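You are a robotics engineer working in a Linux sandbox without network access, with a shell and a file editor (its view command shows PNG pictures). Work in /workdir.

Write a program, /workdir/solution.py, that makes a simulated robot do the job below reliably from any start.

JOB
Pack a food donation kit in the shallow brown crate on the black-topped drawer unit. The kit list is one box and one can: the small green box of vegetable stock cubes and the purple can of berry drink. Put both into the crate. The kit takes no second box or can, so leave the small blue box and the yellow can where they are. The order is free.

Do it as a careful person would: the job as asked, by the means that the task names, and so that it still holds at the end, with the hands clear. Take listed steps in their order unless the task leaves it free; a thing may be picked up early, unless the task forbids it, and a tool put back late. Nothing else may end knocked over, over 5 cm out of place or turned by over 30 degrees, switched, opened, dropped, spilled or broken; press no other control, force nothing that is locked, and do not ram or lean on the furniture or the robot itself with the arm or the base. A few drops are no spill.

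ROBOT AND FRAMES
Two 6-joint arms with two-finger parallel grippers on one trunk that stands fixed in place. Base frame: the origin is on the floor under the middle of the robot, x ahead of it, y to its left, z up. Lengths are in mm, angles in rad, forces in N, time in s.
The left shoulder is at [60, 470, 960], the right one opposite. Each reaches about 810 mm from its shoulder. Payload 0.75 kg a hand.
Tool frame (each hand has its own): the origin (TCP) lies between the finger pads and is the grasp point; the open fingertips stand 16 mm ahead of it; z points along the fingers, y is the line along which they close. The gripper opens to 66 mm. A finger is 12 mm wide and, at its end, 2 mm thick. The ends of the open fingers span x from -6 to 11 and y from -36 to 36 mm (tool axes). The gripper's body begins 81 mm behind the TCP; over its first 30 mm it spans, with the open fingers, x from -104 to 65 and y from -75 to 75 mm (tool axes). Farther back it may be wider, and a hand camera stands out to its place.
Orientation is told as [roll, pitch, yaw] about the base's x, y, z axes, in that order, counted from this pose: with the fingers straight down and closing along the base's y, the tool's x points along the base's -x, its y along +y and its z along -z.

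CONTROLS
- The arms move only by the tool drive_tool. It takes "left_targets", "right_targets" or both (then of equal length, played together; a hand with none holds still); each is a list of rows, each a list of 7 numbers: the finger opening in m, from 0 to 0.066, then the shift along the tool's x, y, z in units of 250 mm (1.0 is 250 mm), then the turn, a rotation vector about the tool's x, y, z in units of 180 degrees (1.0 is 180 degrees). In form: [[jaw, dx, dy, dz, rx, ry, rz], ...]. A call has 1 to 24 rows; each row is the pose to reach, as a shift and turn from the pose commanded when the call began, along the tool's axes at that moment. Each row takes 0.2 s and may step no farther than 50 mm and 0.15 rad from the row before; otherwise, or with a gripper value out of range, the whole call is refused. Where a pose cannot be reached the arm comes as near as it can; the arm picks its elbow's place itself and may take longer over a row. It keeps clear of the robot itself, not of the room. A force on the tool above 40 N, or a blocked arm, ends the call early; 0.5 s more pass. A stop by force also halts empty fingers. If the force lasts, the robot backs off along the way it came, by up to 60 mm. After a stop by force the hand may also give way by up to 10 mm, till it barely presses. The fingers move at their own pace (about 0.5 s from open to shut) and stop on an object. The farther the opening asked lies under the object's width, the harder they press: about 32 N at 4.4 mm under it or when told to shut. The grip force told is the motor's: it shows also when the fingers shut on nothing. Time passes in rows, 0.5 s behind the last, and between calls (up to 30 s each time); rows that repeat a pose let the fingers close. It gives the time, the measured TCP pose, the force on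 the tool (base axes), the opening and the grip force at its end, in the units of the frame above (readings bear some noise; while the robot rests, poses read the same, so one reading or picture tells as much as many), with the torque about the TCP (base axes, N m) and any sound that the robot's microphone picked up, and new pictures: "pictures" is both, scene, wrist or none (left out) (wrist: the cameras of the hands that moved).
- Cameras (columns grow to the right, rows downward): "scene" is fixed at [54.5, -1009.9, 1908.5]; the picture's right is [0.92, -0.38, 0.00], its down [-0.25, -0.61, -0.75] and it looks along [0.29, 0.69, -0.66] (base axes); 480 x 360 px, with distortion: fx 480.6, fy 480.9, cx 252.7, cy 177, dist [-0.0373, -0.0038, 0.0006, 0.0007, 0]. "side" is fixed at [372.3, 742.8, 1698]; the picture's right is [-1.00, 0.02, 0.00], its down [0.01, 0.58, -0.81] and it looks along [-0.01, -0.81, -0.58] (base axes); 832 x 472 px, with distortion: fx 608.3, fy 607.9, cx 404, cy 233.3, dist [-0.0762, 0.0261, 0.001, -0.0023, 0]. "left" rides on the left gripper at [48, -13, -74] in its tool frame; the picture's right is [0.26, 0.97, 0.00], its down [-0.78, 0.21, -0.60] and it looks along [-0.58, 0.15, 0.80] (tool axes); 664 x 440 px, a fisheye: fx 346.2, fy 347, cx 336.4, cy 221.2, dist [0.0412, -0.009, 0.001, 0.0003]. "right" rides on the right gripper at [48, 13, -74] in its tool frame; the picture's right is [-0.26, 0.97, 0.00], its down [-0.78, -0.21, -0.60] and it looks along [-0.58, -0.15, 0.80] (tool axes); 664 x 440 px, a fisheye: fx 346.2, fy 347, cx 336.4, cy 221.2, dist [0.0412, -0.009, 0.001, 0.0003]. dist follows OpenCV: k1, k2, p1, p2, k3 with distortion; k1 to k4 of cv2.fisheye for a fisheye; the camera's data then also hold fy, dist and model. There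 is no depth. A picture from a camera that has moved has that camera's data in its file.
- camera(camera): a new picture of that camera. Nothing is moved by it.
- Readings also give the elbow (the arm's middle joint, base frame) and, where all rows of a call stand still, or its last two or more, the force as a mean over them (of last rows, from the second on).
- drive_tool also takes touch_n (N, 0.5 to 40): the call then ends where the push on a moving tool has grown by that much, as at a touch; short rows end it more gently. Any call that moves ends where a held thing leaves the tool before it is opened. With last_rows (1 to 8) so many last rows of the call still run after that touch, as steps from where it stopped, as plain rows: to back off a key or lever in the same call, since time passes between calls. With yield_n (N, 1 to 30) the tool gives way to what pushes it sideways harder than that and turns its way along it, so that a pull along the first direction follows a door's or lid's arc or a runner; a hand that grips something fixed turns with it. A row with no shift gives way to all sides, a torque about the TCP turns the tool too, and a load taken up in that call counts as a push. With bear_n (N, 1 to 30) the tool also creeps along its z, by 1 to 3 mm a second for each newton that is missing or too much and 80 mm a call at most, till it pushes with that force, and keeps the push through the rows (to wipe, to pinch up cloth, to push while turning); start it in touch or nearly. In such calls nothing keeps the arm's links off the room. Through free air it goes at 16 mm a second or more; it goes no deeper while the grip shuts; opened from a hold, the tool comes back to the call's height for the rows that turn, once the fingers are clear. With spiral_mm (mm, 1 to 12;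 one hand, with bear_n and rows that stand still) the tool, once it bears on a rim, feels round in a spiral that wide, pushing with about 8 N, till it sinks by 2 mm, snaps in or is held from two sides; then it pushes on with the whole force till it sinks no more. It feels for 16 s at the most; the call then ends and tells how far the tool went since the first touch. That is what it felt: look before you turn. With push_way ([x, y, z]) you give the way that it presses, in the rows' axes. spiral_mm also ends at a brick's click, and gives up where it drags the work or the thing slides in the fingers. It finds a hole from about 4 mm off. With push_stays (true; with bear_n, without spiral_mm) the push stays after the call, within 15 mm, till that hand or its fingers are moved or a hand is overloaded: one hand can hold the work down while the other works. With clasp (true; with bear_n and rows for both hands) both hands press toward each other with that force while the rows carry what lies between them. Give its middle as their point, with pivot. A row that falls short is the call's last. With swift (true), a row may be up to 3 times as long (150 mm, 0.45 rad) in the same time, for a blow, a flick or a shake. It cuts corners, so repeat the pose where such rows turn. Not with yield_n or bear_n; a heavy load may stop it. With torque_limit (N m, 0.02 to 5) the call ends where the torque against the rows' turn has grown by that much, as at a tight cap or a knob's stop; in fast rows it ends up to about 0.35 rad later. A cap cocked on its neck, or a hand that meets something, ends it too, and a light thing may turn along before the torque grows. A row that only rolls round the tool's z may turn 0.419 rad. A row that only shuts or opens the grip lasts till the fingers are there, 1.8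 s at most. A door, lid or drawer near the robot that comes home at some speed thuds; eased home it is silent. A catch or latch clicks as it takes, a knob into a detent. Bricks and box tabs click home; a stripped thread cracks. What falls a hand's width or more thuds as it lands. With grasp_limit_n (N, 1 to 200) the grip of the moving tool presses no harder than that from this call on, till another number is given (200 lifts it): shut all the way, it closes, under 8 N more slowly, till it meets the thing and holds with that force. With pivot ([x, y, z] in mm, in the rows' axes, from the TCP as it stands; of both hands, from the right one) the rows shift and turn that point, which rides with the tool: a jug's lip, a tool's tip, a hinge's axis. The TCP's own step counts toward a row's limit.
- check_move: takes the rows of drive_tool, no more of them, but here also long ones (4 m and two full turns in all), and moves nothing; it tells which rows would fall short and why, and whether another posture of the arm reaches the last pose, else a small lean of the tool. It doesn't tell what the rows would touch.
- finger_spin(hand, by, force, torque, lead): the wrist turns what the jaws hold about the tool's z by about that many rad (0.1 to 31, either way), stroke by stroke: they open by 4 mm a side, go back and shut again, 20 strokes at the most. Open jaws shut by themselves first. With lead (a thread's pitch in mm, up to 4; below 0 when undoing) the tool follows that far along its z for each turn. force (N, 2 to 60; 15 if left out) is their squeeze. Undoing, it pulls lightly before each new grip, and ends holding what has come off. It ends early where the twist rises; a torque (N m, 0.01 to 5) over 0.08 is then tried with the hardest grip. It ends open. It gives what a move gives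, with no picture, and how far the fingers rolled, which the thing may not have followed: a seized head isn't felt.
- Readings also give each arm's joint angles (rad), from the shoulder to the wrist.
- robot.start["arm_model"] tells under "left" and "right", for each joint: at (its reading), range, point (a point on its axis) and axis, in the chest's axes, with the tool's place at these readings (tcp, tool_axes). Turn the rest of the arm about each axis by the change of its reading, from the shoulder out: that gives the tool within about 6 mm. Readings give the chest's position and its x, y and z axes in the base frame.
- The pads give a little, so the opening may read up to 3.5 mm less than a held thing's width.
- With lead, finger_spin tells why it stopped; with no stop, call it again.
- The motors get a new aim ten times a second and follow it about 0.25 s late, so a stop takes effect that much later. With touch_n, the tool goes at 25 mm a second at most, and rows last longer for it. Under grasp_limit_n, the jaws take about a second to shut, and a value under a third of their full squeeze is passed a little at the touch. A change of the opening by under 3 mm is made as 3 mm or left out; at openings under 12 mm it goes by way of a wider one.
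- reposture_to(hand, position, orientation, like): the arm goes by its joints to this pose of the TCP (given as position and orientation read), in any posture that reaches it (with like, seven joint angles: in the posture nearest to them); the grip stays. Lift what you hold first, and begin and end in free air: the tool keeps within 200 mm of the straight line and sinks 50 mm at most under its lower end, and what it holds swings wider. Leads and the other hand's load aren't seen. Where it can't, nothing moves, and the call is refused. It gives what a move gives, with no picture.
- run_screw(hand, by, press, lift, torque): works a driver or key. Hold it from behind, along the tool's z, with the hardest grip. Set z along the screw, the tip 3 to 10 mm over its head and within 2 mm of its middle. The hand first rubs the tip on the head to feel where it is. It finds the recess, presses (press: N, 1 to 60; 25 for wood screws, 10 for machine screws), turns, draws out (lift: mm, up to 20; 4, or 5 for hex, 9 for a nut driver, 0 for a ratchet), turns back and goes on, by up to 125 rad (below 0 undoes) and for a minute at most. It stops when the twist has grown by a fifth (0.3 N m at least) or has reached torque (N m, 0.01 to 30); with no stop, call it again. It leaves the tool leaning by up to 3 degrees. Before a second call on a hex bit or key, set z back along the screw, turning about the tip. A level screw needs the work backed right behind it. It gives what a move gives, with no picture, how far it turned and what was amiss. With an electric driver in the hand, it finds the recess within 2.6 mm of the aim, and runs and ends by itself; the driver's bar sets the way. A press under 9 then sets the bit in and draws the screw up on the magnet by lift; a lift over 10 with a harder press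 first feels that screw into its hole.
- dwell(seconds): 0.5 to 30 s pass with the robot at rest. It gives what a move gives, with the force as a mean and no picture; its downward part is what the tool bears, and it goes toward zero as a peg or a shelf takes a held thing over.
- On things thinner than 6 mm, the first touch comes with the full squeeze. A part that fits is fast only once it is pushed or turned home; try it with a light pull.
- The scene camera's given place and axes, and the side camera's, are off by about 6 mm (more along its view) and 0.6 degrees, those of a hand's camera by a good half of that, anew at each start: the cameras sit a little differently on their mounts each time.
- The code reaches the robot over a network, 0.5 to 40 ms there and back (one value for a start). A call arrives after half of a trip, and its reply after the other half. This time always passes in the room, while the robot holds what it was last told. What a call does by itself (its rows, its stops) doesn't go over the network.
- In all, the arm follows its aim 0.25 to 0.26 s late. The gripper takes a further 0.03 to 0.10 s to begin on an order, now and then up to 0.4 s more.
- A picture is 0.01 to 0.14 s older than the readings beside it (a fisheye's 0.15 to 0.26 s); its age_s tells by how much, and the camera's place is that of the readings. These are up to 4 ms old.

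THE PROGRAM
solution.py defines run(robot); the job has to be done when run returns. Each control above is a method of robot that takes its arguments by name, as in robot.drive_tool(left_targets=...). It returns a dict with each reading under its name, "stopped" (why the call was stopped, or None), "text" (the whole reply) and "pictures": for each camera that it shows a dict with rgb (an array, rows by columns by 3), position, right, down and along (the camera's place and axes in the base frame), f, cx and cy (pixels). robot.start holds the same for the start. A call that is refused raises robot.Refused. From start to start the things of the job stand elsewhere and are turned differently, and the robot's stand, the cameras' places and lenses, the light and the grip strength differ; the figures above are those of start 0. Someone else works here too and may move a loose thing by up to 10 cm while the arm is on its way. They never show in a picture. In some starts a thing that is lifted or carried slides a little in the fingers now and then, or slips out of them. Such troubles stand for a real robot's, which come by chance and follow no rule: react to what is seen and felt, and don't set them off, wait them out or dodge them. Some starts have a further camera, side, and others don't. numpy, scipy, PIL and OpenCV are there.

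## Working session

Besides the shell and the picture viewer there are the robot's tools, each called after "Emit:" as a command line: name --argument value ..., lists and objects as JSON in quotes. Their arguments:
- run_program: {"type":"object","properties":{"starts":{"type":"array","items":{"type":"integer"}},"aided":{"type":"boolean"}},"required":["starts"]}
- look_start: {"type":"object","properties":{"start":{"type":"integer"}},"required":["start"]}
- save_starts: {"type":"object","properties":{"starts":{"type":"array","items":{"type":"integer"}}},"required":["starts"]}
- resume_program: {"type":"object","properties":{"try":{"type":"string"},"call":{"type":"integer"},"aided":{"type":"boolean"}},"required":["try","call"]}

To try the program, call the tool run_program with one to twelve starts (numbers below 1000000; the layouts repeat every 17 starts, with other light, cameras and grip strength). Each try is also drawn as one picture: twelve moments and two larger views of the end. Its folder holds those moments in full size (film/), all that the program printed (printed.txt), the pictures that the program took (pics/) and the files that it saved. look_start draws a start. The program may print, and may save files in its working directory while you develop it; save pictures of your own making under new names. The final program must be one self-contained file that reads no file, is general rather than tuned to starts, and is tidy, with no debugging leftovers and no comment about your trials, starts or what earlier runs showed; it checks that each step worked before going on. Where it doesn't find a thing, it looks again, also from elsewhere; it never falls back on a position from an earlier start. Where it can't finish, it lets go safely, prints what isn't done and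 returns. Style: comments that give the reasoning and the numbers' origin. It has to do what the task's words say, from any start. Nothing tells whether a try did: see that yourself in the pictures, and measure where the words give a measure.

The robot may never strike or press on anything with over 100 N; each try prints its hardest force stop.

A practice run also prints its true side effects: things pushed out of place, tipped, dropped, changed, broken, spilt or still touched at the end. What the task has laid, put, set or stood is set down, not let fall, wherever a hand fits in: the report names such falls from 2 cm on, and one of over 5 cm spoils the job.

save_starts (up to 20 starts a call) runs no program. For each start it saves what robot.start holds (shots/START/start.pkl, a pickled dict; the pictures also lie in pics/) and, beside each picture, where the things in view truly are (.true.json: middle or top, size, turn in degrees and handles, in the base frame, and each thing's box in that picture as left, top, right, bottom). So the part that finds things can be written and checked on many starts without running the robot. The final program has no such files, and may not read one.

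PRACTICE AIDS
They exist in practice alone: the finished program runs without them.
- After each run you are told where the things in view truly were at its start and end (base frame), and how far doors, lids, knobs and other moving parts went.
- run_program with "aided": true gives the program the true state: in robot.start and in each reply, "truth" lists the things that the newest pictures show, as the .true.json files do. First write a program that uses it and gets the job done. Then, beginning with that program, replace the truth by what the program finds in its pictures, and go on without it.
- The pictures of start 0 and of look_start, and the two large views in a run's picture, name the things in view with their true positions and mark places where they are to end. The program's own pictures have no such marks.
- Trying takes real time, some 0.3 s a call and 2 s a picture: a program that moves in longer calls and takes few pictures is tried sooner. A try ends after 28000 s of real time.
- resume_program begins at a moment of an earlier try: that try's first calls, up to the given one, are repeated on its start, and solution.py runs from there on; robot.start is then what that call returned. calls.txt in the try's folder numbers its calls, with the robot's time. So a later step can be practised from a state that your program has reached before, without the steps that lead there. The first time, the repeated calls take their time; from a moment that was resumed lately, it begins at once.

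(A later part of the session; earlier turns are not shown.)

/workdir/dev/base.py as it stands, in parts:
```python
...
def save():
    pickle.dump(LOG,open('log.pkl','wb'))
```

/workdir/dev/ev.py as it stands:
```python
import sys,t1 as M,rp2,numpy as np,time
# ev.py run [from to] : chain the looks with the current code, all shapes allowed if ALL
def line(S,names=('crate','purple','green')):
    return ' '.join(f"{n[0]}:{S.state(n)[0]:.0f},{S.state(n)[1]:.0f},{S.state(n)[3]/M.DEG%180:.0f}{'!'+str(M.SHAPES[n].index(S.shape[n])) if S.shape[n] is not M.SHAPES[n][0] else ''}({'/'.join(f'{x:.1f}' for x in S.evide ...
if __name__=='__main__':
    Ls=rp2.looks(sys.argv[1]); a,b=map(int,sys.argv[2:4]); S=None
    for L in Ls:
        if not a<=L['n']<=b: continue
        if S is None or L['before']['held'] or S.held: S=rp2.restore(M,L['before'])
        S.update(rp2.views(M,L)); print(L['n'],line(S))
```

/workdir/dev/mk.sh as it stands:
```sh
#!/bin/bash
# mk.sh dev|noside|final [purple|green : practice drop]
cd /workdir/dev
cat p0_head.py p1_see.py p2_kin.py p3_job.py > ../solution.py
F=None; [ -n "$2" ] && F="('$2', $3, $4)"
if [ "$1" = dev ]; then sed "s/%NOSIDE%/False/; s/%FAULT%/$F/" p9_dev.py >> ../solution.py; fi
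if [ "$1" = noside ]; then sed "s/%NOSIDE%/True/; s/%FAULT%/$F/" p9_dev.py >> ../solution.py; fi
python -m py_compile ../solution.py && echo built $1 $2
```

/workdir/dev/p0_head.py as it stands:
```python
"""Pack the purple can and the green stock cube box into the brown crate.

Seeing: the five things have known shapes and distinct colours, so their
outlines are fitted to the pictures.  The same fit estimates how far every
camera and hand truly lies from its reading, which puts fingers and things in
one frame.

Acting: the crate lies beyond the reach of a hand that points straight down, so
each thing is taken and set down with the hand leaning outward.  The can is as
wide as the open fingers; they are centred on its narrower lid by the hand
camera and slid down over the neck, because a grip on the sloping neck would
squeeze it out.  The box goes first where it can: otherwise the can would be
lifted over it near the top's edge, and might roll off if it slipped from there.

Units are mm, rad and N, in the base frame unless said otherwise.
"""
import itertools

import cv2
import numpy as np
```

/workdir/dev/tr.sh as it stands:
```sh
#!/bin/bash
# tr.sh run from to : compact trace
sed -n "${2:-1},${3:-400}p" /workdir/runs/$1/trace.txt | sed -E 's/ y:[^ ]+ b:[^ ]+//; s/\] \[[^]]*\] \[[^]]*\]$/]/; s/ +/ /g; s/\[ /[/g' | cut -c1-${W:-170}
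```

```bash
cd /workdir/dev && W=170 ./tr.sh 026_start117 42 85; cat show.py | head -40
```

```text
 58 t= 65.0 take/settle n= 1 -> [406.7 -289.4 963.6] 28 40 -0 e=[2. 0. 7.3] F=[2.7 1.6 9.8] w=66.0 g=0.2 
 59 t= 66.3 take/grip n= 3 -> [406.7 -289.4 963.3] 27 40 -0 e=[2. -0.1 7. ] F=[2.9 -2. 9.7] w=65.5 g=32.0 
 60 t= 67.8 bring/carry n= 4 -> [403.6 -291.3 997.9] 28 37 0 e=[-3.2 -1.9 -15.6] F=[1.8 1.8 -13.7] w=65.5 g=32.0 
 61 t= 71.8 bring/carry n=17 -> [605.1 -79.5 1086.8] 36 54 0 e=[1.8 -3.7 -10.4] F=[-23.6 -16.9 -12.7] w=64.9 g=30.5 
 LOOK c:665,-62,44(0.1/1.0/0.9) p:606,-79,36(4.3/0.7/0.1) g:551,-14,45(0.0/0.3/0.2) [-2.2 0.6 -6.2]
 SPOT purple [603.3 -75.8 967. ] [36. 40. 0.]
 66 t= 75.1 set_down n= 5 -> [604.8 -77.8 1022.6] 36 47 -0 e=[1.5 -2. -4.4] F=[-2. -1.4 1.1] w=64.8 g=29.5 
 67 t= 76.4 set_down n= 4 -> [603.7 -78.5 1003. ] 36 44 -0 e=[0.4 -2.6 -4. ] F=[-11.5 -9.2 -4.4] w=64.8 g=29.4 
 68 t= 77.7 set_down n= 3 -> [603.1 -78.4 984.1] 36 42 -0 e=[-0.3 -2.6 -7.9] F=[-18.2 -14.3 -6.9] w=64.8 g=29.7 
 69 t= 78.8 set_down n= 3 -> [603.2 -78.2 976.7] 36 41 -0 e=[-0.1 -2.4 -2.4] F=[-25.7 -19. -7.1] w=64.8 g=29.6 
 70 t= 79.8 set_down n= 2 -> [603.5 -77.6 976.3] 36 41 -0 e=[0.2 -1.8 4.3] F=[-23.6 -17.6 -3.5] w=64.8 g=30.2 
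 71 t= 80.5 set_down n= 1 -> [604.1 -77.5 976. ] 36 41 -0 e=[0.9 -1.6 9. ] F=[-22.6 -15.3 -1.9] w=64.8 g=29.9 
 72 t= 81.2 set_down n= 1 -> [604.9 -77. 975.4] 36 41 -0 e=[1.7 -1.1 13.4] F=[3.8 3. 10.9] w=64.8 g=29.7 
 73 t= 82.0 set_down n= 1 -> [606.3 -76.5 974.6] 36 42 0 e=[3.2 -0.5 17.7] F=[13.8 9.1 16.2] w=64.8 g=30.3 
 74 t= 83.3 set_down n= 4 -> [606.5 -76.8 974.7] 36 41 0 e=[0.2 -0.3 0.1] F=[9.3 6.5 9.4] w=64.8 g=30.6 
 75 t= 84.5 set_down/open/grip n= 3 -> [606.7 -77.1 974.4] 35 41 0 e=[0.4 -0.6 -0.2] F=[-10.1 -8.4 -0.4] w=66.0 g=0.0 
 76 t= 85.8 set_down/withdraw n= 3 -> [608. -76.4 976.7] 35 43 0 e=[1.1 0.5 -27.9] F=[28. 21.4 3.9] w=66.0 g=0.0 
 77 t= 87.5 set_down/withdraw n= 6 -> [561.7 -110.5 1029.7] 35 39 0 e=[3.2 1. -22.3] F=[23.2 16.5 5.3] w=66.0 g=0.0 
 78 t= 89.7 find/travel n= 7 -> [497.8 -156.9 1090.8] 36 28 0 e=[3.9 0.9 -20.7] F=[4.7 2. -5.4] w=66.0 g=0.0 
 LOOK c:666,-61,44(0.7/1.0/0.9) p:603,-75,36(0.9/0.6/0.3) g:553,-15,43(0.3/0.3/0.0) [-1.9 0.9 -2. ]
 83 t= 95.5 review/draw_back/travel n=16 -> [260. -325.9 1156.6] 36 -0 -0 e=[4.8 4.3 -3.4] F=[9.2 7.9 8. ] w=66.0 g=0.1 
 LOOK c:666,-61,44(0.6/1.0/1.0) p:605,-76,38(0.9/0.5/0.3) g:553,-17,43(0.3/0.3/0.2) [-2.8 -2.2 3.4]
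import sys,t1 as M,rp2,cv2,numpy as np
from geo import grid
from ev import line
# show.py run:from:call:cam ...   (from = call at which the chain starts; 'a' = logged state)
ims=[]
for a in sys.argv[1:]:
    run,fr,n,cam=a.split(':'); Ls=rp2.looks(run); L=min(Ls,key=lambda L:abs(L['n']-int(n))); V=rp2.views(M,L)
    if fr=='a': S=rp2.restore(M,L['after'])
    elif fr=='b': S=rp2.restore(M,L['before'])
    else:
        ch=[K for K in Ls if int(fr)<=K['n']<=L['n']]; S=rp2.restore(M,ch[0]['before'])
        for K in ch: S.update(rp2.views(M,K))
        print(line(S))
    i=[v.name[:2] if v.name not in M.HANDS else 'h' for v in V].index(cam); S.mask_robot(V[i])
    im=M.overlay(S,V[i],L['pics'][i]['rgb'],1 if cam=='h' else 3)
    if cam!='h':
        c=(V[i].pixels(S.seen_from(V[i],'purple' if 'purple' in S.shape else 'crate',np.zeros(3)))*3).astype(int); x,y=max(c[0]-332,0),max(c[1]-240,0); im=im[y:y+440,x:x+664]
    o=np.zeros((440,664,3),np.uint8); o[:im.shape[0],:im.shape[1]]=im; cv2.putText(o,a,(5,20),0,.7,(0,255,0),2); ims.append(o)
cv2.imwrite('t.png',grid(ims,2))
```

```bash
cd /workdir/runs/025_start117; ls pics | grep right.png | tr '\n' ' '; cat pics/062_right.json | head -50; cut -c1-160 calls.txt | sed -n 36,62p
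```

```text
000_right.png 003_right.png 010_right.png 014_right.png 023_right.png 044_right.png 050_right.png 057_right.png 062_right.png 070_right.png 077_right.png 082_right.png 098_right.png 105_right.png 110_right.png 125_right.png 130_right.png 137_right.png 142_right.png 156_right.png 163_right.png 167_right.png 179_right.png 185_right.png 190_right.png 198_right.png 216_right.png 221_right.png {"position": [282.4, -339.5, 1073.3], "right": [-0.2596, 0.9408, 0.2181], "down": [0.3697, -0.1118, 0.9224], "along": [0.8922, 0.3201, -0.3188], "f": 346.2, "cx": 336.4, "cy": 221.2, "fy": 347.0, "dist": [0.0412, -0.009, 0.001, 0.0003], "model": "fisheye", "age_s": 0.186}36 42.8 s drive_tool
37 43.8 s dwell
38 43.9 s camera
39 44.0 s camera
40 44.0 s camera
41 48.1 s drive_tool
42 49.2 s dwell
43 49.2 s camera
44 49.3 s camera
45 49.4 s camera
46 53.5 s drive_tool
47 55.5 s drive_tool
48 56.5 s dwell
49 56.6 s camera
50 56.7 s camera
51 58.3 s drive_tool
52 59.1 s drive_tool
53 60.2 s dwell
54 60.2 s camera
55 60.3 s camera
56 61.5 s drive_tool
57 63.3 s drive_tool
58 64.4 s drive_tool
59 66.6 s drive_tool
60 67.6 s dwell
61 67.7 s camera
62 67.8 s camera
```

```bash
cd /workdir && cat > solution.py <<'E'
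import numpy as np
from PIL import Image
def run(robot):
    def show(r):
        print({k: r[k] for k in r if k.startswith('right_') and 'joint' not in k and 'elbow' not in k}, r.get('t'), r.get('stopped'))
        print([l for l in r.get('text','').splitlines() if 'sound' in l or 'heard' in l])
    show(robot.start)
    for c in ('right','side','scene'):
        Image.fromarray(np.asarray(robot.camera(camera=c)['pictures'][c]['rgb'],np.uint8)).save('my_%s.png'%c)
    show(robot.dwell(seconds=0.5))
E
```

```text
(no output)
```

Emit:
resume_program --try "025_start117" --call 79

```text
start 117: the program ran to its end; ended at 89 s after 4 calls; force stops 0; side effects: drink is still touched; picture: runs/027_start117/film.png
truly, at the start (base frame, mm): stock cube box middle [460.0, -123.0, 930.0], turned -1.0 degrees; onion tray middle [660.0, -54.0, 940.0], turned 44.0 degrees; drink can middle [406.0, -283.0, 962.0], turned -150.0 degrees; stock cube box middle [621.0, -272.0, 930.0], turned 166.0 degrees; drink can middle [615.0, -454.0, 962.0], turned -123.0 degrees
truly, at the end (base frame, mm): stock cube box middle [546.0, -12.0, 934.0], turned 43.0 degrees; onion tray middle [660.0, -54.0, 940.0], turned 44.0 degrees; drink can middle [509.0, -288.0, 999.0], turned -148.0 degrees; stock cube box middle [621.0, -272.0, 930.0], turned 166.0 degrees; drink can middle [615.0, -454.0, 962.0], turned -123.0 degrees; top kitchen drawer middle [627.0, -151.0, 784.0], slid to 0.0 (shut 0.0, open 400.0); second kitchen drawer middle [627.0, -151.0, 655.0], slid to 0.0 (shut 0.0, open 400.0)
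truly, parts that move: top kitchen drawer slides from 0 (shut) to 400 (open) mm: 0 at the start, 0 to 0 on the way, 0 at the end; second kitchen drawer slides from 0 (shut) to 400 (open) mm: 0 at the start, 0 to 0 on the way, 0 at the end
{'right_position': [512.4, -294.1, 993.2], 'right_orientation': [0.072, -0.585, 0.295], 'right_wrist_force': [2.4, 1.6, -13.9], 'right_wrist_torque': [0.1, -0.35, -0.01], 'right_grip_width': 64.8, 'right_gripper_force': 32.8} 87.4 None
[]
{'right_position': [512.5, -294.1, 994.5], 'right_orientation': [0.072, -0.585, 0.295], 'right_wrist_force': [3.3, 1.0, -12.9], 'right_mean force': [2.62, 1.6, -13.04], 'right_wrist_torque': [0.13, -0.35, 0.02], 'right_grip_width': 64.8, 'right_gripper_force': 32.8} 89.1 None
[]
```

Emit:
resume_program --try "025_start117" --call 80

```text
start 117: the program ran to its end; ended at 92 s after 4 calls; force stops 0; side effects: none; picture: runs/028_start117/film.png
truly, at the start (base frame, mm): stock cube box middle [460.0, -123.0, 930.0], turned -1.0 degrees; onion tray middle [660.0, -54.0, 940.0], turned 44.0 degrees; drink can middle [406.0, -283.0, 962.0], turned -150.0 degrees; stock cube box middle [621.0, -272.0, 930.0], turned 166.0 degrees; drink can middle [615.0, -454.0, 962.0], turned -123.0 degrees
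truly, at the end (base frame, mm): stock cube box middle [551.0, -9.0, 934.0], turned 44.0 degrees; onion tray middle [667.0, -47.0, 940.0], turned 46.0 degrees; drink can middle [548.0, -201.0, 962.0], turned -152.0 degrees; stock cube box middle [621.0, -272.0, 930.0], turned 166.0 degrees; drink can middle [615.0, -454.0, 962.0], turned -123.0 degrees; top kitchen drawer middle [627.0, -151.0, 784.0], slid to 0.0 (shut 0.0, open 400.0); second kitchen drawer middle [627.0, -151.0, 655.0], slid to 0.0 (shut 0.0, open 400.0)
truly, parts that move: top kitchen drawer slides from 0 (shut) to 400 (open) mm: 0 at the start, 0 to 0 on the way, 0 at the end; second kitchen drawer slides from 0 (shut) to 400 (open) mm: 0 at the start, 0 to 0 on the way, 0 at the end
{'right_position': [561.5, -179.5, 1088.6], 'right_orientation': [0.068, -0.632, 0.426], 'right_wrist_force': [12.2, 6.4, 7.3], 'right_wrist_torque': [-0.11, 0.41, 0.02], 'right_grip_width': 0.0, 'right_gripper_force': 24.8} 90.0 stopped in row 8 (right hand): the held thing left the tool; the commanded pose is now the measured one
[]
{'right_position': [561.4, -179.6, 1088.1], 'right_orientation': [0.068, -0.632, 0.426], 'right_wrist_force': [10.0, 6.4, 6.7], 'right_mean force': [10.75, 5.87, 6.87], 'right_wrist_torque': [-0.16, 0.39, 0.02], 'right_grip_width': 0.0, 'right_gripper_force': 25.4} 91.7 None
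[]
```

Emit:
resume_program --try "025_start117" --call 101

```text
start 117: the program ran to its end; ended at 115 s after 4 calls; force stops 0; side effects: drink is still touched; picture: runs/029_start117/film.png
truly, at the start (base frame, mm): stock cube box middle [460.0, -123.0, 930.0], turned -1.0 degrees; onion tray middle [660.0, -54.0, 940.0], turned 44.0 degrees; drink can middle [406.0, -283.0, 962.0], turned -150.0 degrees; stock cube box middle [621.0, -272.0, 930.0], turned 166.0 degrees; drink can middle [615.0, -454.0, 962.0], turned -123.0 degrees
truly, at the end (base frame, mm): stock cube box middle [551.0, -9.0, 934.0], turned 44.0 degrees; onion tray middle [667.0, -47.0, 940.0], turned 46.0 degrees; drink can middle [547.0, -201.0, 963.0], turned -152.0 degrees; stock cube box middle [621.0, -272.0, 930.0], turned 166.0 degrees; drink can middle [615.0, -454.0, 962.0], turned -123.0 degrees; top kitchen drawer middle [627.0, -151.0, 784.0], slid to 0.0 (shut 0.0, open 400.0); second kitchen drawer middle [627.0, -151.0, 655.0], slid to 0.0 (shut 0.0, open 400.0); fridge plug middle [995.0, -274.0, 934.0], turned 45.0 degrees
truly, parts that move: top kitchen drawer slides from 0 (shut) to 400 (open) mm: 0 at the start, 0 to 0 on the way, 0 at the end; second kitchen drawer slides from 0 (shut) to 400 (open) mm: 0 at the start, 0 to 0 on the way, 0 at the end
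{'right_position': [556.2, -207.9, 966.6], 'right_orientation': [0.075, -0.719, 0.421], 'right_wrist_force': [-2.1, -1.3, 5.7], 'right_mean force': [-1.47, -0.49, 5.72], 'right_wrist_torque': [-0.21, 0.06, 0.01], 'right_grip_width': 64.8, 'right_gripper_force': 33.1} 113.5 None
[]
{'right_position': [556.3, -207.9, 966.5], 'right_orientation': [0.075, -0.719, 0.421], 'right_wrist_force': [-3.5, -1.5, 5.7], 'right_mean force': [-2.8, -1.8, 5.91], 'right_wrist_torque': [-0.21, 0.02, -0.01], 'right_grip_width': 64.8, 'right_gripper_force': 32.7} 115.2 None
[]
```

Emit:
resume_program --try "025_start117" --call 129

```text
start 117: the program ran to its end; ended at 151 s after 4 calls; force stops 0; side effects: none; picture: runs/030_start117/film.png
truly, at the start (base frame, mm): stock cube box middle [460.0, -123.0, 930.0], turned -1.0 degrees; onion tray middle [660.0, -54.0, 940.0], turned 44.0 degrees; drink can middle [406.0, -283.0, 962.0], turned -150.0 degrees; stock cube box middle [621.0, -272.0, 930.0], turned 166.0 degrees; drink can middle [615.0, -454.0, 962.0], turned -123.0 degrees
truly, at the end (base frame, mm): stock cube box middle [551.0, -9.0, 934.0], turned 44.0 degrees; onion tray middle [667.0, -47.0, 940.0], turned 46.0 degrees; drink can middle [549.0, -202.0, 962.0], turned -153.0 degrees; stock cube box middle [621.0, -272.0, 930.0], turned 166.0 degrees; drink can middle [615.0, -454.0, 962.0], turned -123.0 degrees; top kitchen drawer middle [627.0, -151.0, 784.0], slid to 0.0 (shut 0.0, open 400.0); second kitchen drawer middle [627.0, -151.0, 655.0], slid to 0.0 (shut 0.0, open 400.0)
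truly, parts that move: top kitchen drawer slides from 0 (shut) to 400 (open) mm: 0 at the start, 0 to 0 on the way, 0 at the end; second kitchen drawer slides from 0 (shut) to 400 (open) mm: 0 at the start, 0 to 0 on the way, 0 at the end
{'right_position': [395.0, -160.5, 1008.4], 'right_orientation': [0.072, -0.733, 1.909], 'right_wrist_force': [4.2, 1.9, -7.5], 'right_wrist_torque': [0.1, -0.12, -0.11], 'right_grip_width': 0.0, 'right_gripper_force': 25.6} 149.3 None
[]
{'right_position': [395.1, -160.5, 1010.0], 'right_orientation': [0.066, -0.735, 1.913], 'right_wrist_force': [8.0, 4.1, -3.6], 'right_mean force': [8.7, 3.8, -3.51], 'right_wrist_torque': [-0.16, 0.07, 0.11], 'right_grip_width': 0.0, 'right_gripper_force': 25.6} 151.0 None
[]
```

Emit:
resume_program --try "025_start117" --call 130

```text
start 117: the program ran to its end; ended at 155 s after 4 calls; force stops 0; side effects: none; picture: runs/031_start117/film.png
truly, at the start (base frame, mm): stock cube box middle [460.0, -123.0, 930.0], turned -1.0 degrees; onion tray middle [660.0, -54.0, 940.0], turned 44.0 degrees; drink can middle [406.0, -283.0, 962.0], turned -150.0 degrees; stock cube box middle [621.0, -272.0, 930.0], turned 166.0 degrees; drink can middle [615.0, -454.0, 962.0], turned -123.0 degrees
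truly, at the end (base frame, mm): stock cube box middle [551.0, -9.0, 934.0], turned 44.0 degrees; onion tray middle [667.0, -47.0, 940.0], turned 46.0 degrees; drink can middle [549.0, -202.0, 962.0], turned -153.0 degrees; stock cube box middle [621.0, -272.0, 930.0], turned 166.0 degrees; drink can middle [615.0, -454.0, 962.0], turned -123.0 degrees; sticky note middle [799.0, 99.0, 1385.0], turned -45.0 degrees; top kitchen drawer middle [627.0, -151.0, 784.0], slid to 0.0 (shut 0.0, open 400.0)
truly, parts that move: top kitchen drawer slides from 0 (shut) to 400 (open) mm: 0 at the start, 0 to 0 on the way, 0 at the end; second kitchen drawer slides from 0 (shut) to 400 (open) mm: 0 at the start, 0 to 0 on the way, 0 at the end
{'right_position': [624.1, -58.1, 1129.1], 'right_orientation': [0.025, -1.164, 0.632], 'right_wrist_force': [-6.2, -6.2, 0.7], 'right_wrist_torque': [-0.12, 0.35, 0.06], 'right_grip_width': 0.0, 'right_gripper_force': 25.6} 153.5 None
[]
{'right_position': [624.9, -57.9, 1128.7], 'right_orientation': [0.018, -1.168, 0.637], 'right_wrist_force': [-7.6, -6.1, 0.9], 'right_mean force': [-6.89, -6.52, 1.17], 'right_wrist_torque': [-0.2, 0.38, 0.05], 'right_grip_width': 0.0, 'right_gripper_force': 25.6} 155.2 None
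[]
```

Emit:
resume_program --try "025_start117" --call 131

```text
start 117: the program ran to its end; ended at 157 s after 4 calls; force stops 0; side effects: none; picture: runs/032_start117/film.png
truly, at the start (base frame, mm): stock cube box middle [460.0, -123.0, 930.0], turned -1.0 degrees; onion tray middle [660.0, -54.0, 940.0], turned 44.0 degrees; drink can middle [406.0, -283.0, 962.0], turned -150.0 degrees; stock cube box middle [621.0, -272.0, 930.0], turned 166.0 degrees; drink can middle [615.0, -454.0, 962.0], turned -123.0 degrees
truly, at the end (base frame, mm): stock cube box middle [551.0, -9.0, 934.0], turned 44.0 degrees; onion tray middle [667.0, -47.0, 940.0], turned 46.0 degrees; drink can middle [549.0, -202.0, 962.0], turned -153.0 degrees; stock cube box middle [621.0, -272.0, 930.0], turned 166.0 degrees; drink can middle [615.0, -454.0, 962.0], turned -123.0 degrees; sticky note middle [799.0, 99.0, 1385.0], turned -45.0 degrees; top kitchen drawer middle [627.0, -151.0, 784.0], slid to 0.0 (shut 0.0, open 400.0)
truly, parts that move: top kitchen drawer slides from 0 (shut) to 400 (open) mm: 0 at the start, 0 to 0 on the way, 0 at the end; second kitchen drawer slides from 0 (shut) to 400 (open) mm: 0 at the start, 0 to 0 on the way, 0 at the end
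{'right_position': [624.8, -56.1, 1127.1], 'right_orientation': [0.025, -1.164, 0.637], 'right_wrist_force': [2.2, 1.6, 4.9], 'right_mean force': [-6.22, -4.63, 0.4], 'right_wrist_torque': [-0.34, 0.31, 0.01], 'right_grip_width': 20.0, 'right_gripper_force': 0.0} 154.8 None
[]
{'right_position': [624.7, -56.0, 1126.6], 'right_orientation': [0.025, -1.164, 0.637], 'right_wrist_force': [1.1, 0.3, 5.0], 'right_mean force': [0.55, 0.92, 4.18], 'right_wrist_torque': [-0.31, 0.3, 0.01], 'right_grip_width': 20.0, 'right_gripper_force': 0.1} 156.5 None
[]
```

```bash
cd /workdir/runs/025_start117/pics && python - <<'E'
import cv2,numpy as np
n=['110_right','142_right','167_right','190_right','198_right','200_side']
ims=[]
for a in n:
    im=cv2.imread(a+'.png'); im=cv2.resize(im,(664,440)); cv2.putText(im,a,(5,20),0,.7,(0,255,0),2); ims.append(im)
cv2.imwrite('/workdir/dev/t.png',np.vstack([np.hstack(ims[i:i+2]) for i in (0,2,4)]))
E
```

```text
(no output)
```

View /workdir/dev/t.png

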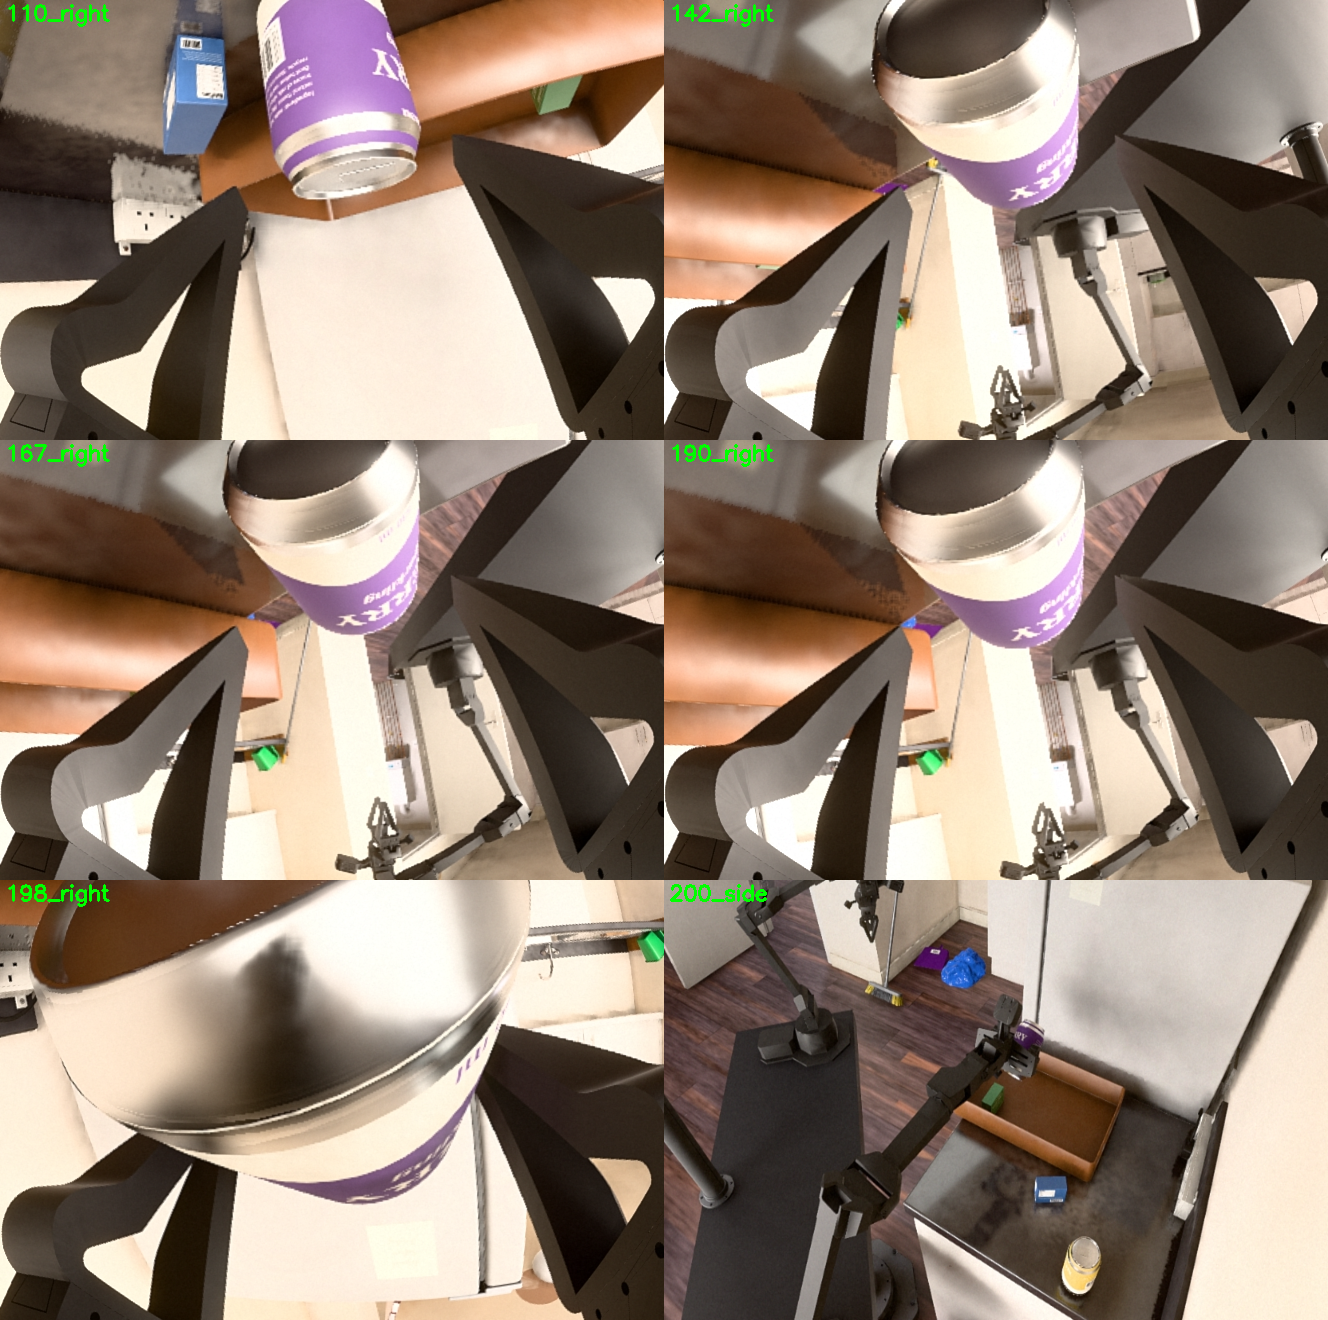

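```bash
cd /workdir/dev && ./mk.sh final && md5sum ../solution.py sol_final_025.py
```

```text
built final
cbc8b6947e82e8c7ac36e7cf1bfc07ba  ../solution.py
cbc8b6947e82e8c7ac36e7cf1bfc07ba  sol_final_025.py
```

Emit:
run_program --starts '[126,127,128,129,130,2041,3064,40073,50094,612345,777001,901234]' --aided false

```text
start 126: the program ran to its end; ended at 132 s after 130 calls; force stops 0; side effects: none; picture: runs/033_start126/film.png
truly, at the start (base frame, mm): stock cube box middle [388.0, 183.0, 930.0], turned -30.0 degrees; onion tray middle [446.0, 406.0, 940.0], turned -94.0 degrees; drink can middle [398.0, 44.0, 962.0], turned 117.0 degrees; stock cube box middle [621.0, 139.0, 930.0], turned 57.0 degrees; drink can middle [494.0, 45.0, 962.0], turned 101.0 degrees; sticky note middle [445.0, 586.0, 1385.0], turned 0.0 degrees; top kitchen drawer middle [500.0, 287.0, 784.0], slid to 0.0 (shut 0.0, open 400.0)
truly, at the end (base frame, mm): stock cube box middle [516.0, 424.0, 934.0], turned -6.0 degrees; onion tray middle [446.0, 406.0, 940.0], turned -94.0 degrees; drink can middle [370.0, 437.0, 966.0], turned 168.0 degrees; stock cube box middle [621.0, 139.0, 930.0], turned 57.0 degrees; drink can middle [494.0, 45.0, 962.0], turned 101.0 degrees; sticky note middle [445.0, 586.0, 1385.0], turned 0.0 degrees; fridge door middle [327.0, 835.0, 1065.0], turned to 0.0 degrees (shut 0.0, open 100.0)
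truly, parts that move: top kitchen drawer slides from 0 (shut) to 400 (open) mm: 0 at the start, 0 to 0 on the way, 0 at the end; second kitchen drawer slides from 0 (shut) to 400 (open) mm: 0 at the start, 0 to 0 on the way, 0 at the end; third kitchen drawer slides from 0 (shut) to 400 (open) mm: 0 at the start, 0 to 0 on the way, 0 at the end; fridge door turns from 0 (shut) to 100 (open) degrees: 0 at the start, 0 to 0 on the way, 0 at the end
the green box: it slipped out of the fingers
the green box: something has been moved
Done: the green box is in the crate.
Done: the purple can is in the crate.

start 127: the program ran to its end; ended at 158 s after 133 calls; force stops 1, the hardest at 40 N; side effects: none; picture: runs/033_start127/film.png
truly, at the start (base frame, mm): stock cube box middle [324.0, -134.0, 930.0], turned -46.0 degrees; onion tray middle [700.0, -103.0, 940.0], turned -136.0 degrees; drink can middle [303.0, -221.0, 962.0], turned 98.0 degrees; stock cube box middle [509.0, -250.0, 930.0], turned 117.0 degrees; drink can middle [369.0, -288.0, 962.0], turned 135.0 degrees
truly, at the end (base frame, mm): stock cube box middle [584.0, -51.0, 934.0], turned 39.0 degrees; onion tray middle [700.0, -103.0, 940.0], turned -136.0 degrees; drink can middle [688.0, -141.0, 966.0], turned 105.0 degrees; stock cube box middle [509.0, -250.0, 930.0], turned 117.0 degrees; drink can middle [369.0, -288.0, 962.0], turned 135.0 degrees
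truly, parts that move: top kitchen drawer slides from 0 (shut) to 400 (open) mm: 0 at the start, 0 to 0 on the way, 0 at the end; second kitchen drawer slides from 0 (shut) to 400 (open) mm: 0 at the start, 0 to 0 on the way, 0 at the end; third kitchen drawer slides from 0 (shut) to 400 (open) mm: 0 at the start, 0 to 0 on the way, 0 at the end
the green box: it slipped out of the fingers
the green box: the can is in the way, and goes first
the purple can: the arm stopped in row 9 (right hand): the force on the tool passed its limit at 40 N (the readings are from after the stop); the commanded pose is now the measured one
Done: the green box is in the crate.
Done: the purple can is in the crate.

start 128: the program ran to its end; ended at 125 s after 110 calls; force stops 0; side effects: none; picture: runs/033_start128/film.png
truly, at the start (base frame, mm): stock cube box middle [461.0, -273.0, 930.0], turned -45.0 degrees; onion tray middle [606.0, -141.0, 940.0], turned 47.0 degrees; drink can middle [371.0, -231.0, 962.0], turned -2.0 degrees; stock cube box middle [708.0, -385.0, 930.0], turned 58.0 degrees; drink can middle [606.0, -496.0, 962.0], turned 34.0 degrees; top kitchen drawer middle [521.0, -186.0, 784.0], slid to 0.0 (shut 0.0, open 400.0)
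truly, at the end (base frame, mm): stock cube box middle [520.0, -95.0, 934.0], turned -141.0 degrees; onion tray middle [606.0, -140.0, 940.0], turned 47.0 degrees; drink can middle [638.0, -159.0, 966.0], turned -11.0 degrees; stock cube box middle [708.0, -385.0, 930.0], turned 58.0 degrees; drink can middle [606.0, -496.0, 962.0], turned 34.0 degrees
truly, parts that move: top kitchen drawer slides from 0 (shut) to 400 (open) mm: 0 at the start, 0 to 0 on the way, 0 at the end; second kitchen drawer slides from 0 (shut) to 400 (open) mm: 0 at the start, 0 to 0 on the way, 0 at the end; third kitchen drawer slides from 0 (shut) to 400 (open) mm: 0 at the start, 0 to 0 on the way, 0 at the end
the green box: something has been moved
Done: the green box is in the crate.
Done: the purple can is in the crate.

start 129: the program ran to its end; ended at 121 s after 107 calls; force stops 0; side effects: none; picture: runs/033_start129/film.png
truly, at the start (base frame, mm): stock cube box middle [349.0, -136.0, 930.0], turned 67.0 degrees; onion tray middle [607.0, -76.0, 940.0], turned -131.0 degrees; drink can middle [280.0, -249.0, 962.0], turned -45.0 degrees; stock cube box middle [436.0, -249.0, 930.0], turned 103.0 degrees; drink can middle [513.0, -346.0, 962.0], turned 174.0 degrees
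truly, at the end (base frame, mm): stock cube box middle [492.0, -39.0, 934.0], turned -135.0 degrees; onion tray middle [607.0, -76.0, 940.0], turned -131.0 degrees; drink can middle [551.0, -88.0, 966.0], turned -46.0 degrees; stock cube box middle [436.0, -249.0, 930.0], turned 103.0 degrees; drink can middle [513.0, -346.0, 962.0], turned 174.0 degrees
truly, parts that move: top kitchen drawer slides from 0 (shut) to 400 (open) mm: 0 at the start, 0 to 0 on the way, 0 at the end; second kitchen drawer slides from 0 (shut) to 400 (open) mm: 0 at the start, 0 to 0 on the way, 0 at the end; third kitchen drawer slides from 0 (shut) to 400 (open) mm: 0 at the start, 0 to 0 on the way, 0 at the end
the green box: something has been moved
Done: the green box is in the crate.
Done: the purple can is in the crate.

start 130: the program ran to its end; ended at 121 s after 107 calls; force stops 0; side effects: none; picture: runs/033_start130/film.png
truly, at the start (base frame, mm): stock cube box middle [477.0, -126.0, 930.0], turned -63.0 degrees; onion tray middle [646.0, -23.0, 940.0], turned -133.0 degrees; drink can middle [354.0, -194.0, 962.0], turned -79.0 degrees; stock cube box middle [544.0, -192.0, 930.0], turned -118.0 degrees; drink can middle [473.0, -306.0, 962.0], turned -168.0 degrees
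truly, at the end (base frame, mm): stock cube box middle [531.0, 20.0, 934.0], turned 46.0 degrees; onion tray middle [646.0, -23.0, 940.0], turned -133.0 degrees; drink can middle [588.0, -37.0, 966.0], turned -76.0 degrees; stock cube box middle [544.0, -192.0, 930.0], turned -118.0 degrees; drink can middle [473.0, -306.0, 962.0], turned -168.0 degrees
truly, parts that move: top kitchen drawer slides from 0 (shut) to 400 (open) mm: 0 at the start, 0 to 0 on the way, 0 at the end; second kitchen drawer slides from 0 (shut) to 400 (open) mm: 0 at the start, 0 to 0 on the way, 0 at the end; third kitchen drawer slides from 0 (shut) to 400 (open) mm: 0 at the start, 0 to 0 on the way, 0 at the end
the green box: something has been moved
Done: the green box is in the crate.
Done: the purple can is in the crate.

start 2041: the program ran to its end; ended at 117 s after 106 calls; force stops 0; side effects: none; picture: runs/033_start2041/film.png
truly, at the start (base frame, mm): stock cube box middle [326.0, -168.0, 930.0], turned 100.0 degrees; onion tray middle [532.0, -98.0, 940.0], turned -138.0 degrees; drink can middle [223.0, -229.0, 962.0], turned 7.0 degrees; stock cube box middle [397.0, -310.0, 930.0], turned -82.0 degrees; drink can middle [462.0, -418.0, 962.0], turned -66.0 degrees
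truly, at the end (base frame, mm): stock cube box middle [530.0, -140.0, 934.0], turned 34.0 degrees; onion tray middle [532.0, -97.0, 940.0], turned -138.0 degrees; drink can middle [488.0, -5.0, 966.0], turned 14.0 degrees; stock cube box middle [397.0, -310.0, 930.0], turned -82.0 degrees; drink can middle [462.0, -418.0, 962.0], turned -66.0 degrees
truly, parts that move: top kitchen drawer slides from 0 (shut) to 400 (open) mm: 0 at the start, 0 to 0 on the way, 0 at the end; second kitchen drawer slides from 0 (shut) to 400 (open) mm: 0 at the start, 0 to 0 on the way, 0 at the end; fridge door turns from 0 (shut) to 100 (open) degrees: 0 at the start, 0 to 0 on the way, 0 at the end; third kitchen drawer slides from 0 (shut) to 400 (open) mm: 0 at the start, 0 to 0 on the way, 0 at the end
the green box: something has been moved
the green box: the can is in the way, and goes first
Done: the green box is in the crate.
Done: the purple can is in the crate.

start 3064: the program ran to its end; ended at 139 s after 126 calls; force stops 0; side effects: none; picture: runs/033_start3064/film.png
truly, at the start (base frame, mm): stock cube box middle [376.0, -215.0, 930.0], turned -113.0 degrees; onion tray middle [619.0, -46.0, 940.0], turned -132.0 degrees; drink can middle [284.0, -153.0, 962.0], turned 165.0 degrees; stock cube box middle [597.0, -318.0, 930.0], turned -111.0 degrees; drink can middle [562.0, -431.0, 962.0], turned -70.0 degrees
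truly, at the end (base frame, mm): stock cube box middle [503.0, -7.0, 934.0], turned -134.0 degrees; onion tray middle [620.0, -46.0, 940.0], turned -132.0 degrees; drink can middle [566.0, -56.0, 966.0], turned 139.0 degrees; stock cube box middle [597.0, -318.0, 930.0], turned -111.0 degrees; drink can middle [562.0, -431.0, 962.0], turned -70.0 degrees
truly, parts that move: top kitchen drawer slides from 0 (shut) to 400 (open) mm: 0 at the start, 0 to 0 on the way, 0 at the end; second kitchen drawer slides from 0 (shut) to 400 (open) mm: 0 at the start, 0 to 0 on the way, 0 at the end
the green box: something has been moved
the purple can: it slipped out of the fingers
Done: the green box is in the crate.
Done: the purple can is in the crate.

start 40073: the program ran to its end; ended at 93 s after 89 calls; force stops 0; side effects: none; picture: runs/033_start40073/film.png
truly, at the start (base frame, mm): stock cube box middle [376.0, -215.0, 930.0], turned -113.0 degrees; onion tray middle [619.0, -47.0, 940.0], turned -132.0 degrees; drink can middle [284.0, -153.0, 962.0], turned 165.0 degrees; stock cube box middle [597.0, -318.0, 930.0], turned -111.0 degrees; drink can middle [561.0, -431.0, 962.0], turned -70.0 degrees
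truly, at the end (base frame, mm): stock cube box middle [500.0, -7.0, 934.0], turned -133.0 degrees; onion tray middle [620.0, -47.0, 940.0], turned -132.0 degrees; drink can middle [574.0, -67.0, 966.0], turned 152.0 degrees; stock cube box middle [597.0, -318.0, 930.0], turned -111.0 degrees; drink can middle [561.0, -431.0, 962.0], turned -70.0 degrees
truly, parts that move: top kitchen drawer slides from 0 (shut) to 400 (open) mm: 0 at the start, 0 to 0 on the way, 0 at the end; second kitchen drawer slides from 0 (shut) to 400 (open) mm: 0 at the start, 0 to 0 on the way, 0 at the end; third kitchen drawer slides from 0 (shut) to 400 (open) mm: 0 at the start, 0 to 0 on the way, 0 at the end
Done: the green box is in the crate.
Done: the purple can is in the crate.

start 50094: the program ran to its end; ended at 102 s after 95 calls; force stops 0; side effects: none; picture: runs/033_start50094/film.png
truly, at the start (base frame, mm): stock cube box middle [404.0, -75.0, 930.0], turned -135.0 degrees; onion tray middle [612.0, 18.0, 940.0], turned -133.0 degrees; drink can middle [258.0, -166.0, 962.0], turned 41.0 degrees; stock cube box middle [530.0, -198.0, 930.0], turned 43.0 degrees; drink can middle [423.0, -293.0, 962.0], turned -166.0 degrees
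truly, at the end (base frame, mm): stock cube box middle [531.0, 23.0, 934.0], turned -133.0 degrees; onion tray middle [612.0, 18.0, 940.0], turned -133.0 degrees; drink can middle [624.0, -61.0, 966.0], turned 43.0 degrees; stock cube box middle [530.0, -198.0, 930.0], turned 43.0 degrees; drink can middle [423.0, -293.0, 962.0], turned -166.0 degrees
truly, parts that move: top kitchen drawer slides from 0 (shut) to 400 (open) mm: 0 at the start, 0 to 0 on the way, 0 at the end; second kitchen drawer slides from 0 (shut) to 400 (open) mm: 0 at the start, 0 to 0 on the way, 0 at the end; third kitchen drawer slides from 0 (shut) to 400 (open) mm: 0 at the start, 0 to 0 on the way, 0 at the end
the green box: the can is in the way, and goes first
Done: the green box is in the crate.
Done: the purple can is in the crate.

start 612345: the program ran to its end; ended at 95 s after 86 calls; force stops 0; side effects: none; picture: runs/033_start612345/film.png
truly, at the start (base frame, mm): stock cube box middle [301.0, -79.0, 930.0], turned 159.0 degrees; onion tray middle [574.0, 25.0, 940.0], turned -135.0 degrees; drink can middle [349.0, -221.0, 962.0], turned -58.0 degrees; stock cube box middle [591.0, -320.0, 930.0], turned 143.0 degrees; drink can middle [517.0, -395.0, 962.0], turned 95.0 degrees
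truly, at the end (base frame, mm): stock cube box middle [525.0, 5.0, 934.0], turned -134.0 degrees; onion tray middle [574.0, 25.0, 940.0], turned -135.0 degrees; drink can middle [587.0, -47.0, 966.0], turned -58.0 degrees; stock cube box middle [591.0, -320.0, 930.0], turned 143.0 degrees; drink can middle [517.0, -395.0, 962.0], turned 95.0 degrees
truly, parts that move: top kitchen drawer slides from 0 (shut) to 400 (open) mm: 0 at the start, 0 to 0 on the way, 0 at the end; second kitchen drawer slides from 0 (shut) to 400 (open) mm: 0 at the start, 0 to 0 on the way, 0 at the end; third kitchen drawer slides from 0 (shut) to 400 (open) mm: 0 at the start, 0 to 0 on the way, 0 at the end
Done: the green box is in the crate.
Done: the purple can is in the crate.

start 777001: the program ran to its end; ended at 95 s after 87 calls; force stops 0; side effects: none; picture: runs/033_start777001/film.png
truly, at the start (base frame, mm): stock cube box middle [441.0, -235.0, 930.0], turned -56.0 degrees; onion tray middle [630.0, -56.0, 940.0], turned 50.0 degrees; drink can middle [344.0, -183.0, 962.0], turned 54.0 degrees; stock cube box middle [576.0, -305.0, 930.0], turned 137.0 degrees; drink can middle [568.0, -453.0, 962.0], turned 101.0 degrees
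truly, at the end (base frame, mm): stock cube box middle [522.0, -27.0, 934.0], turned -136.0 degrees; onion tray middle [630.0, -56.0, 940.0], turned 50.0 degrees; drink can middle [589.0, -81.0, 966.0], turned 43.0 degrees; stock cube box middle [576.0, -305.0, 930.0], turned 137.0 degrees; drink can middle [568.0, -453.0, 962.0], turned 101.0 degrees
truly, parts that move: top kitchen drawer slides from 0 (shut) to 400 (open) mm: 0 at the start, 0 to 0 on the way, 0 at the end; second kitchen drawer slides from 0 (shut) to 400 (open) mm: 0 at the start, 0 to 0 on the way, 0 at the end; third kitchen drawer slides from 0 (shut) to 400 (open) mm: 0 at the start, 0 to 0 on the way, 0 at the end
Done: the green box is in the crate.
Done: the purple can is in the crate.

start 901234: the program ran to its end; ended at 105 s after 90 calls; force stops 0; side effects: none; picture: runs/033_start901234/film.png
truly, at the start (base frame, mm): stock cube box middle [389.0, -86.0, 930.0], turned 131.0 degrees; onion tray middle [671.0, -117.0, 940.0], turned -129.0 degrees; drink can middle [291.0, -236.0, 962.0], turned 39.0 degrees; stock cube box middle [622.0, -389.0, 930.0], turned 59.0 degrees; drink can middle [450.0, -386.0, 962.0], turned 23.0 degrees
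truly, at the end (base frame, mm): stock cube box middle [553.0, -95.0, 934.0], turned -143.0 degrees; onion tray middle [671.0, -117.0, 940.0], turned -129.0 degrees; drink can middle [627.0, -150.0, 966.0], turned 23.0 degrees; stock cube box middle [622.0, -389.0, 930.0], turned 59.0 degrees; drink can middle [450.0, -386.0, 962.0], turned 23.0 degrees
truly, parts that move: top kitchen drawer slides from 0 (shut) to 400 (open) mm: 0 at the start, 0 to 0 on the way, 0 at the end; second kitchen drawer slides from 0 (shut) to 400 (open) mm: 0 at the start, 0 to 0 on the way, 0 at the end; third kitchen drawer slides from 0 (shut) to 400 (open) mm: 0 at the start, 0 to 0 on the way, 0 at the end
Done: the green box is in the crate.
Done: the purple can is in the crate.
```

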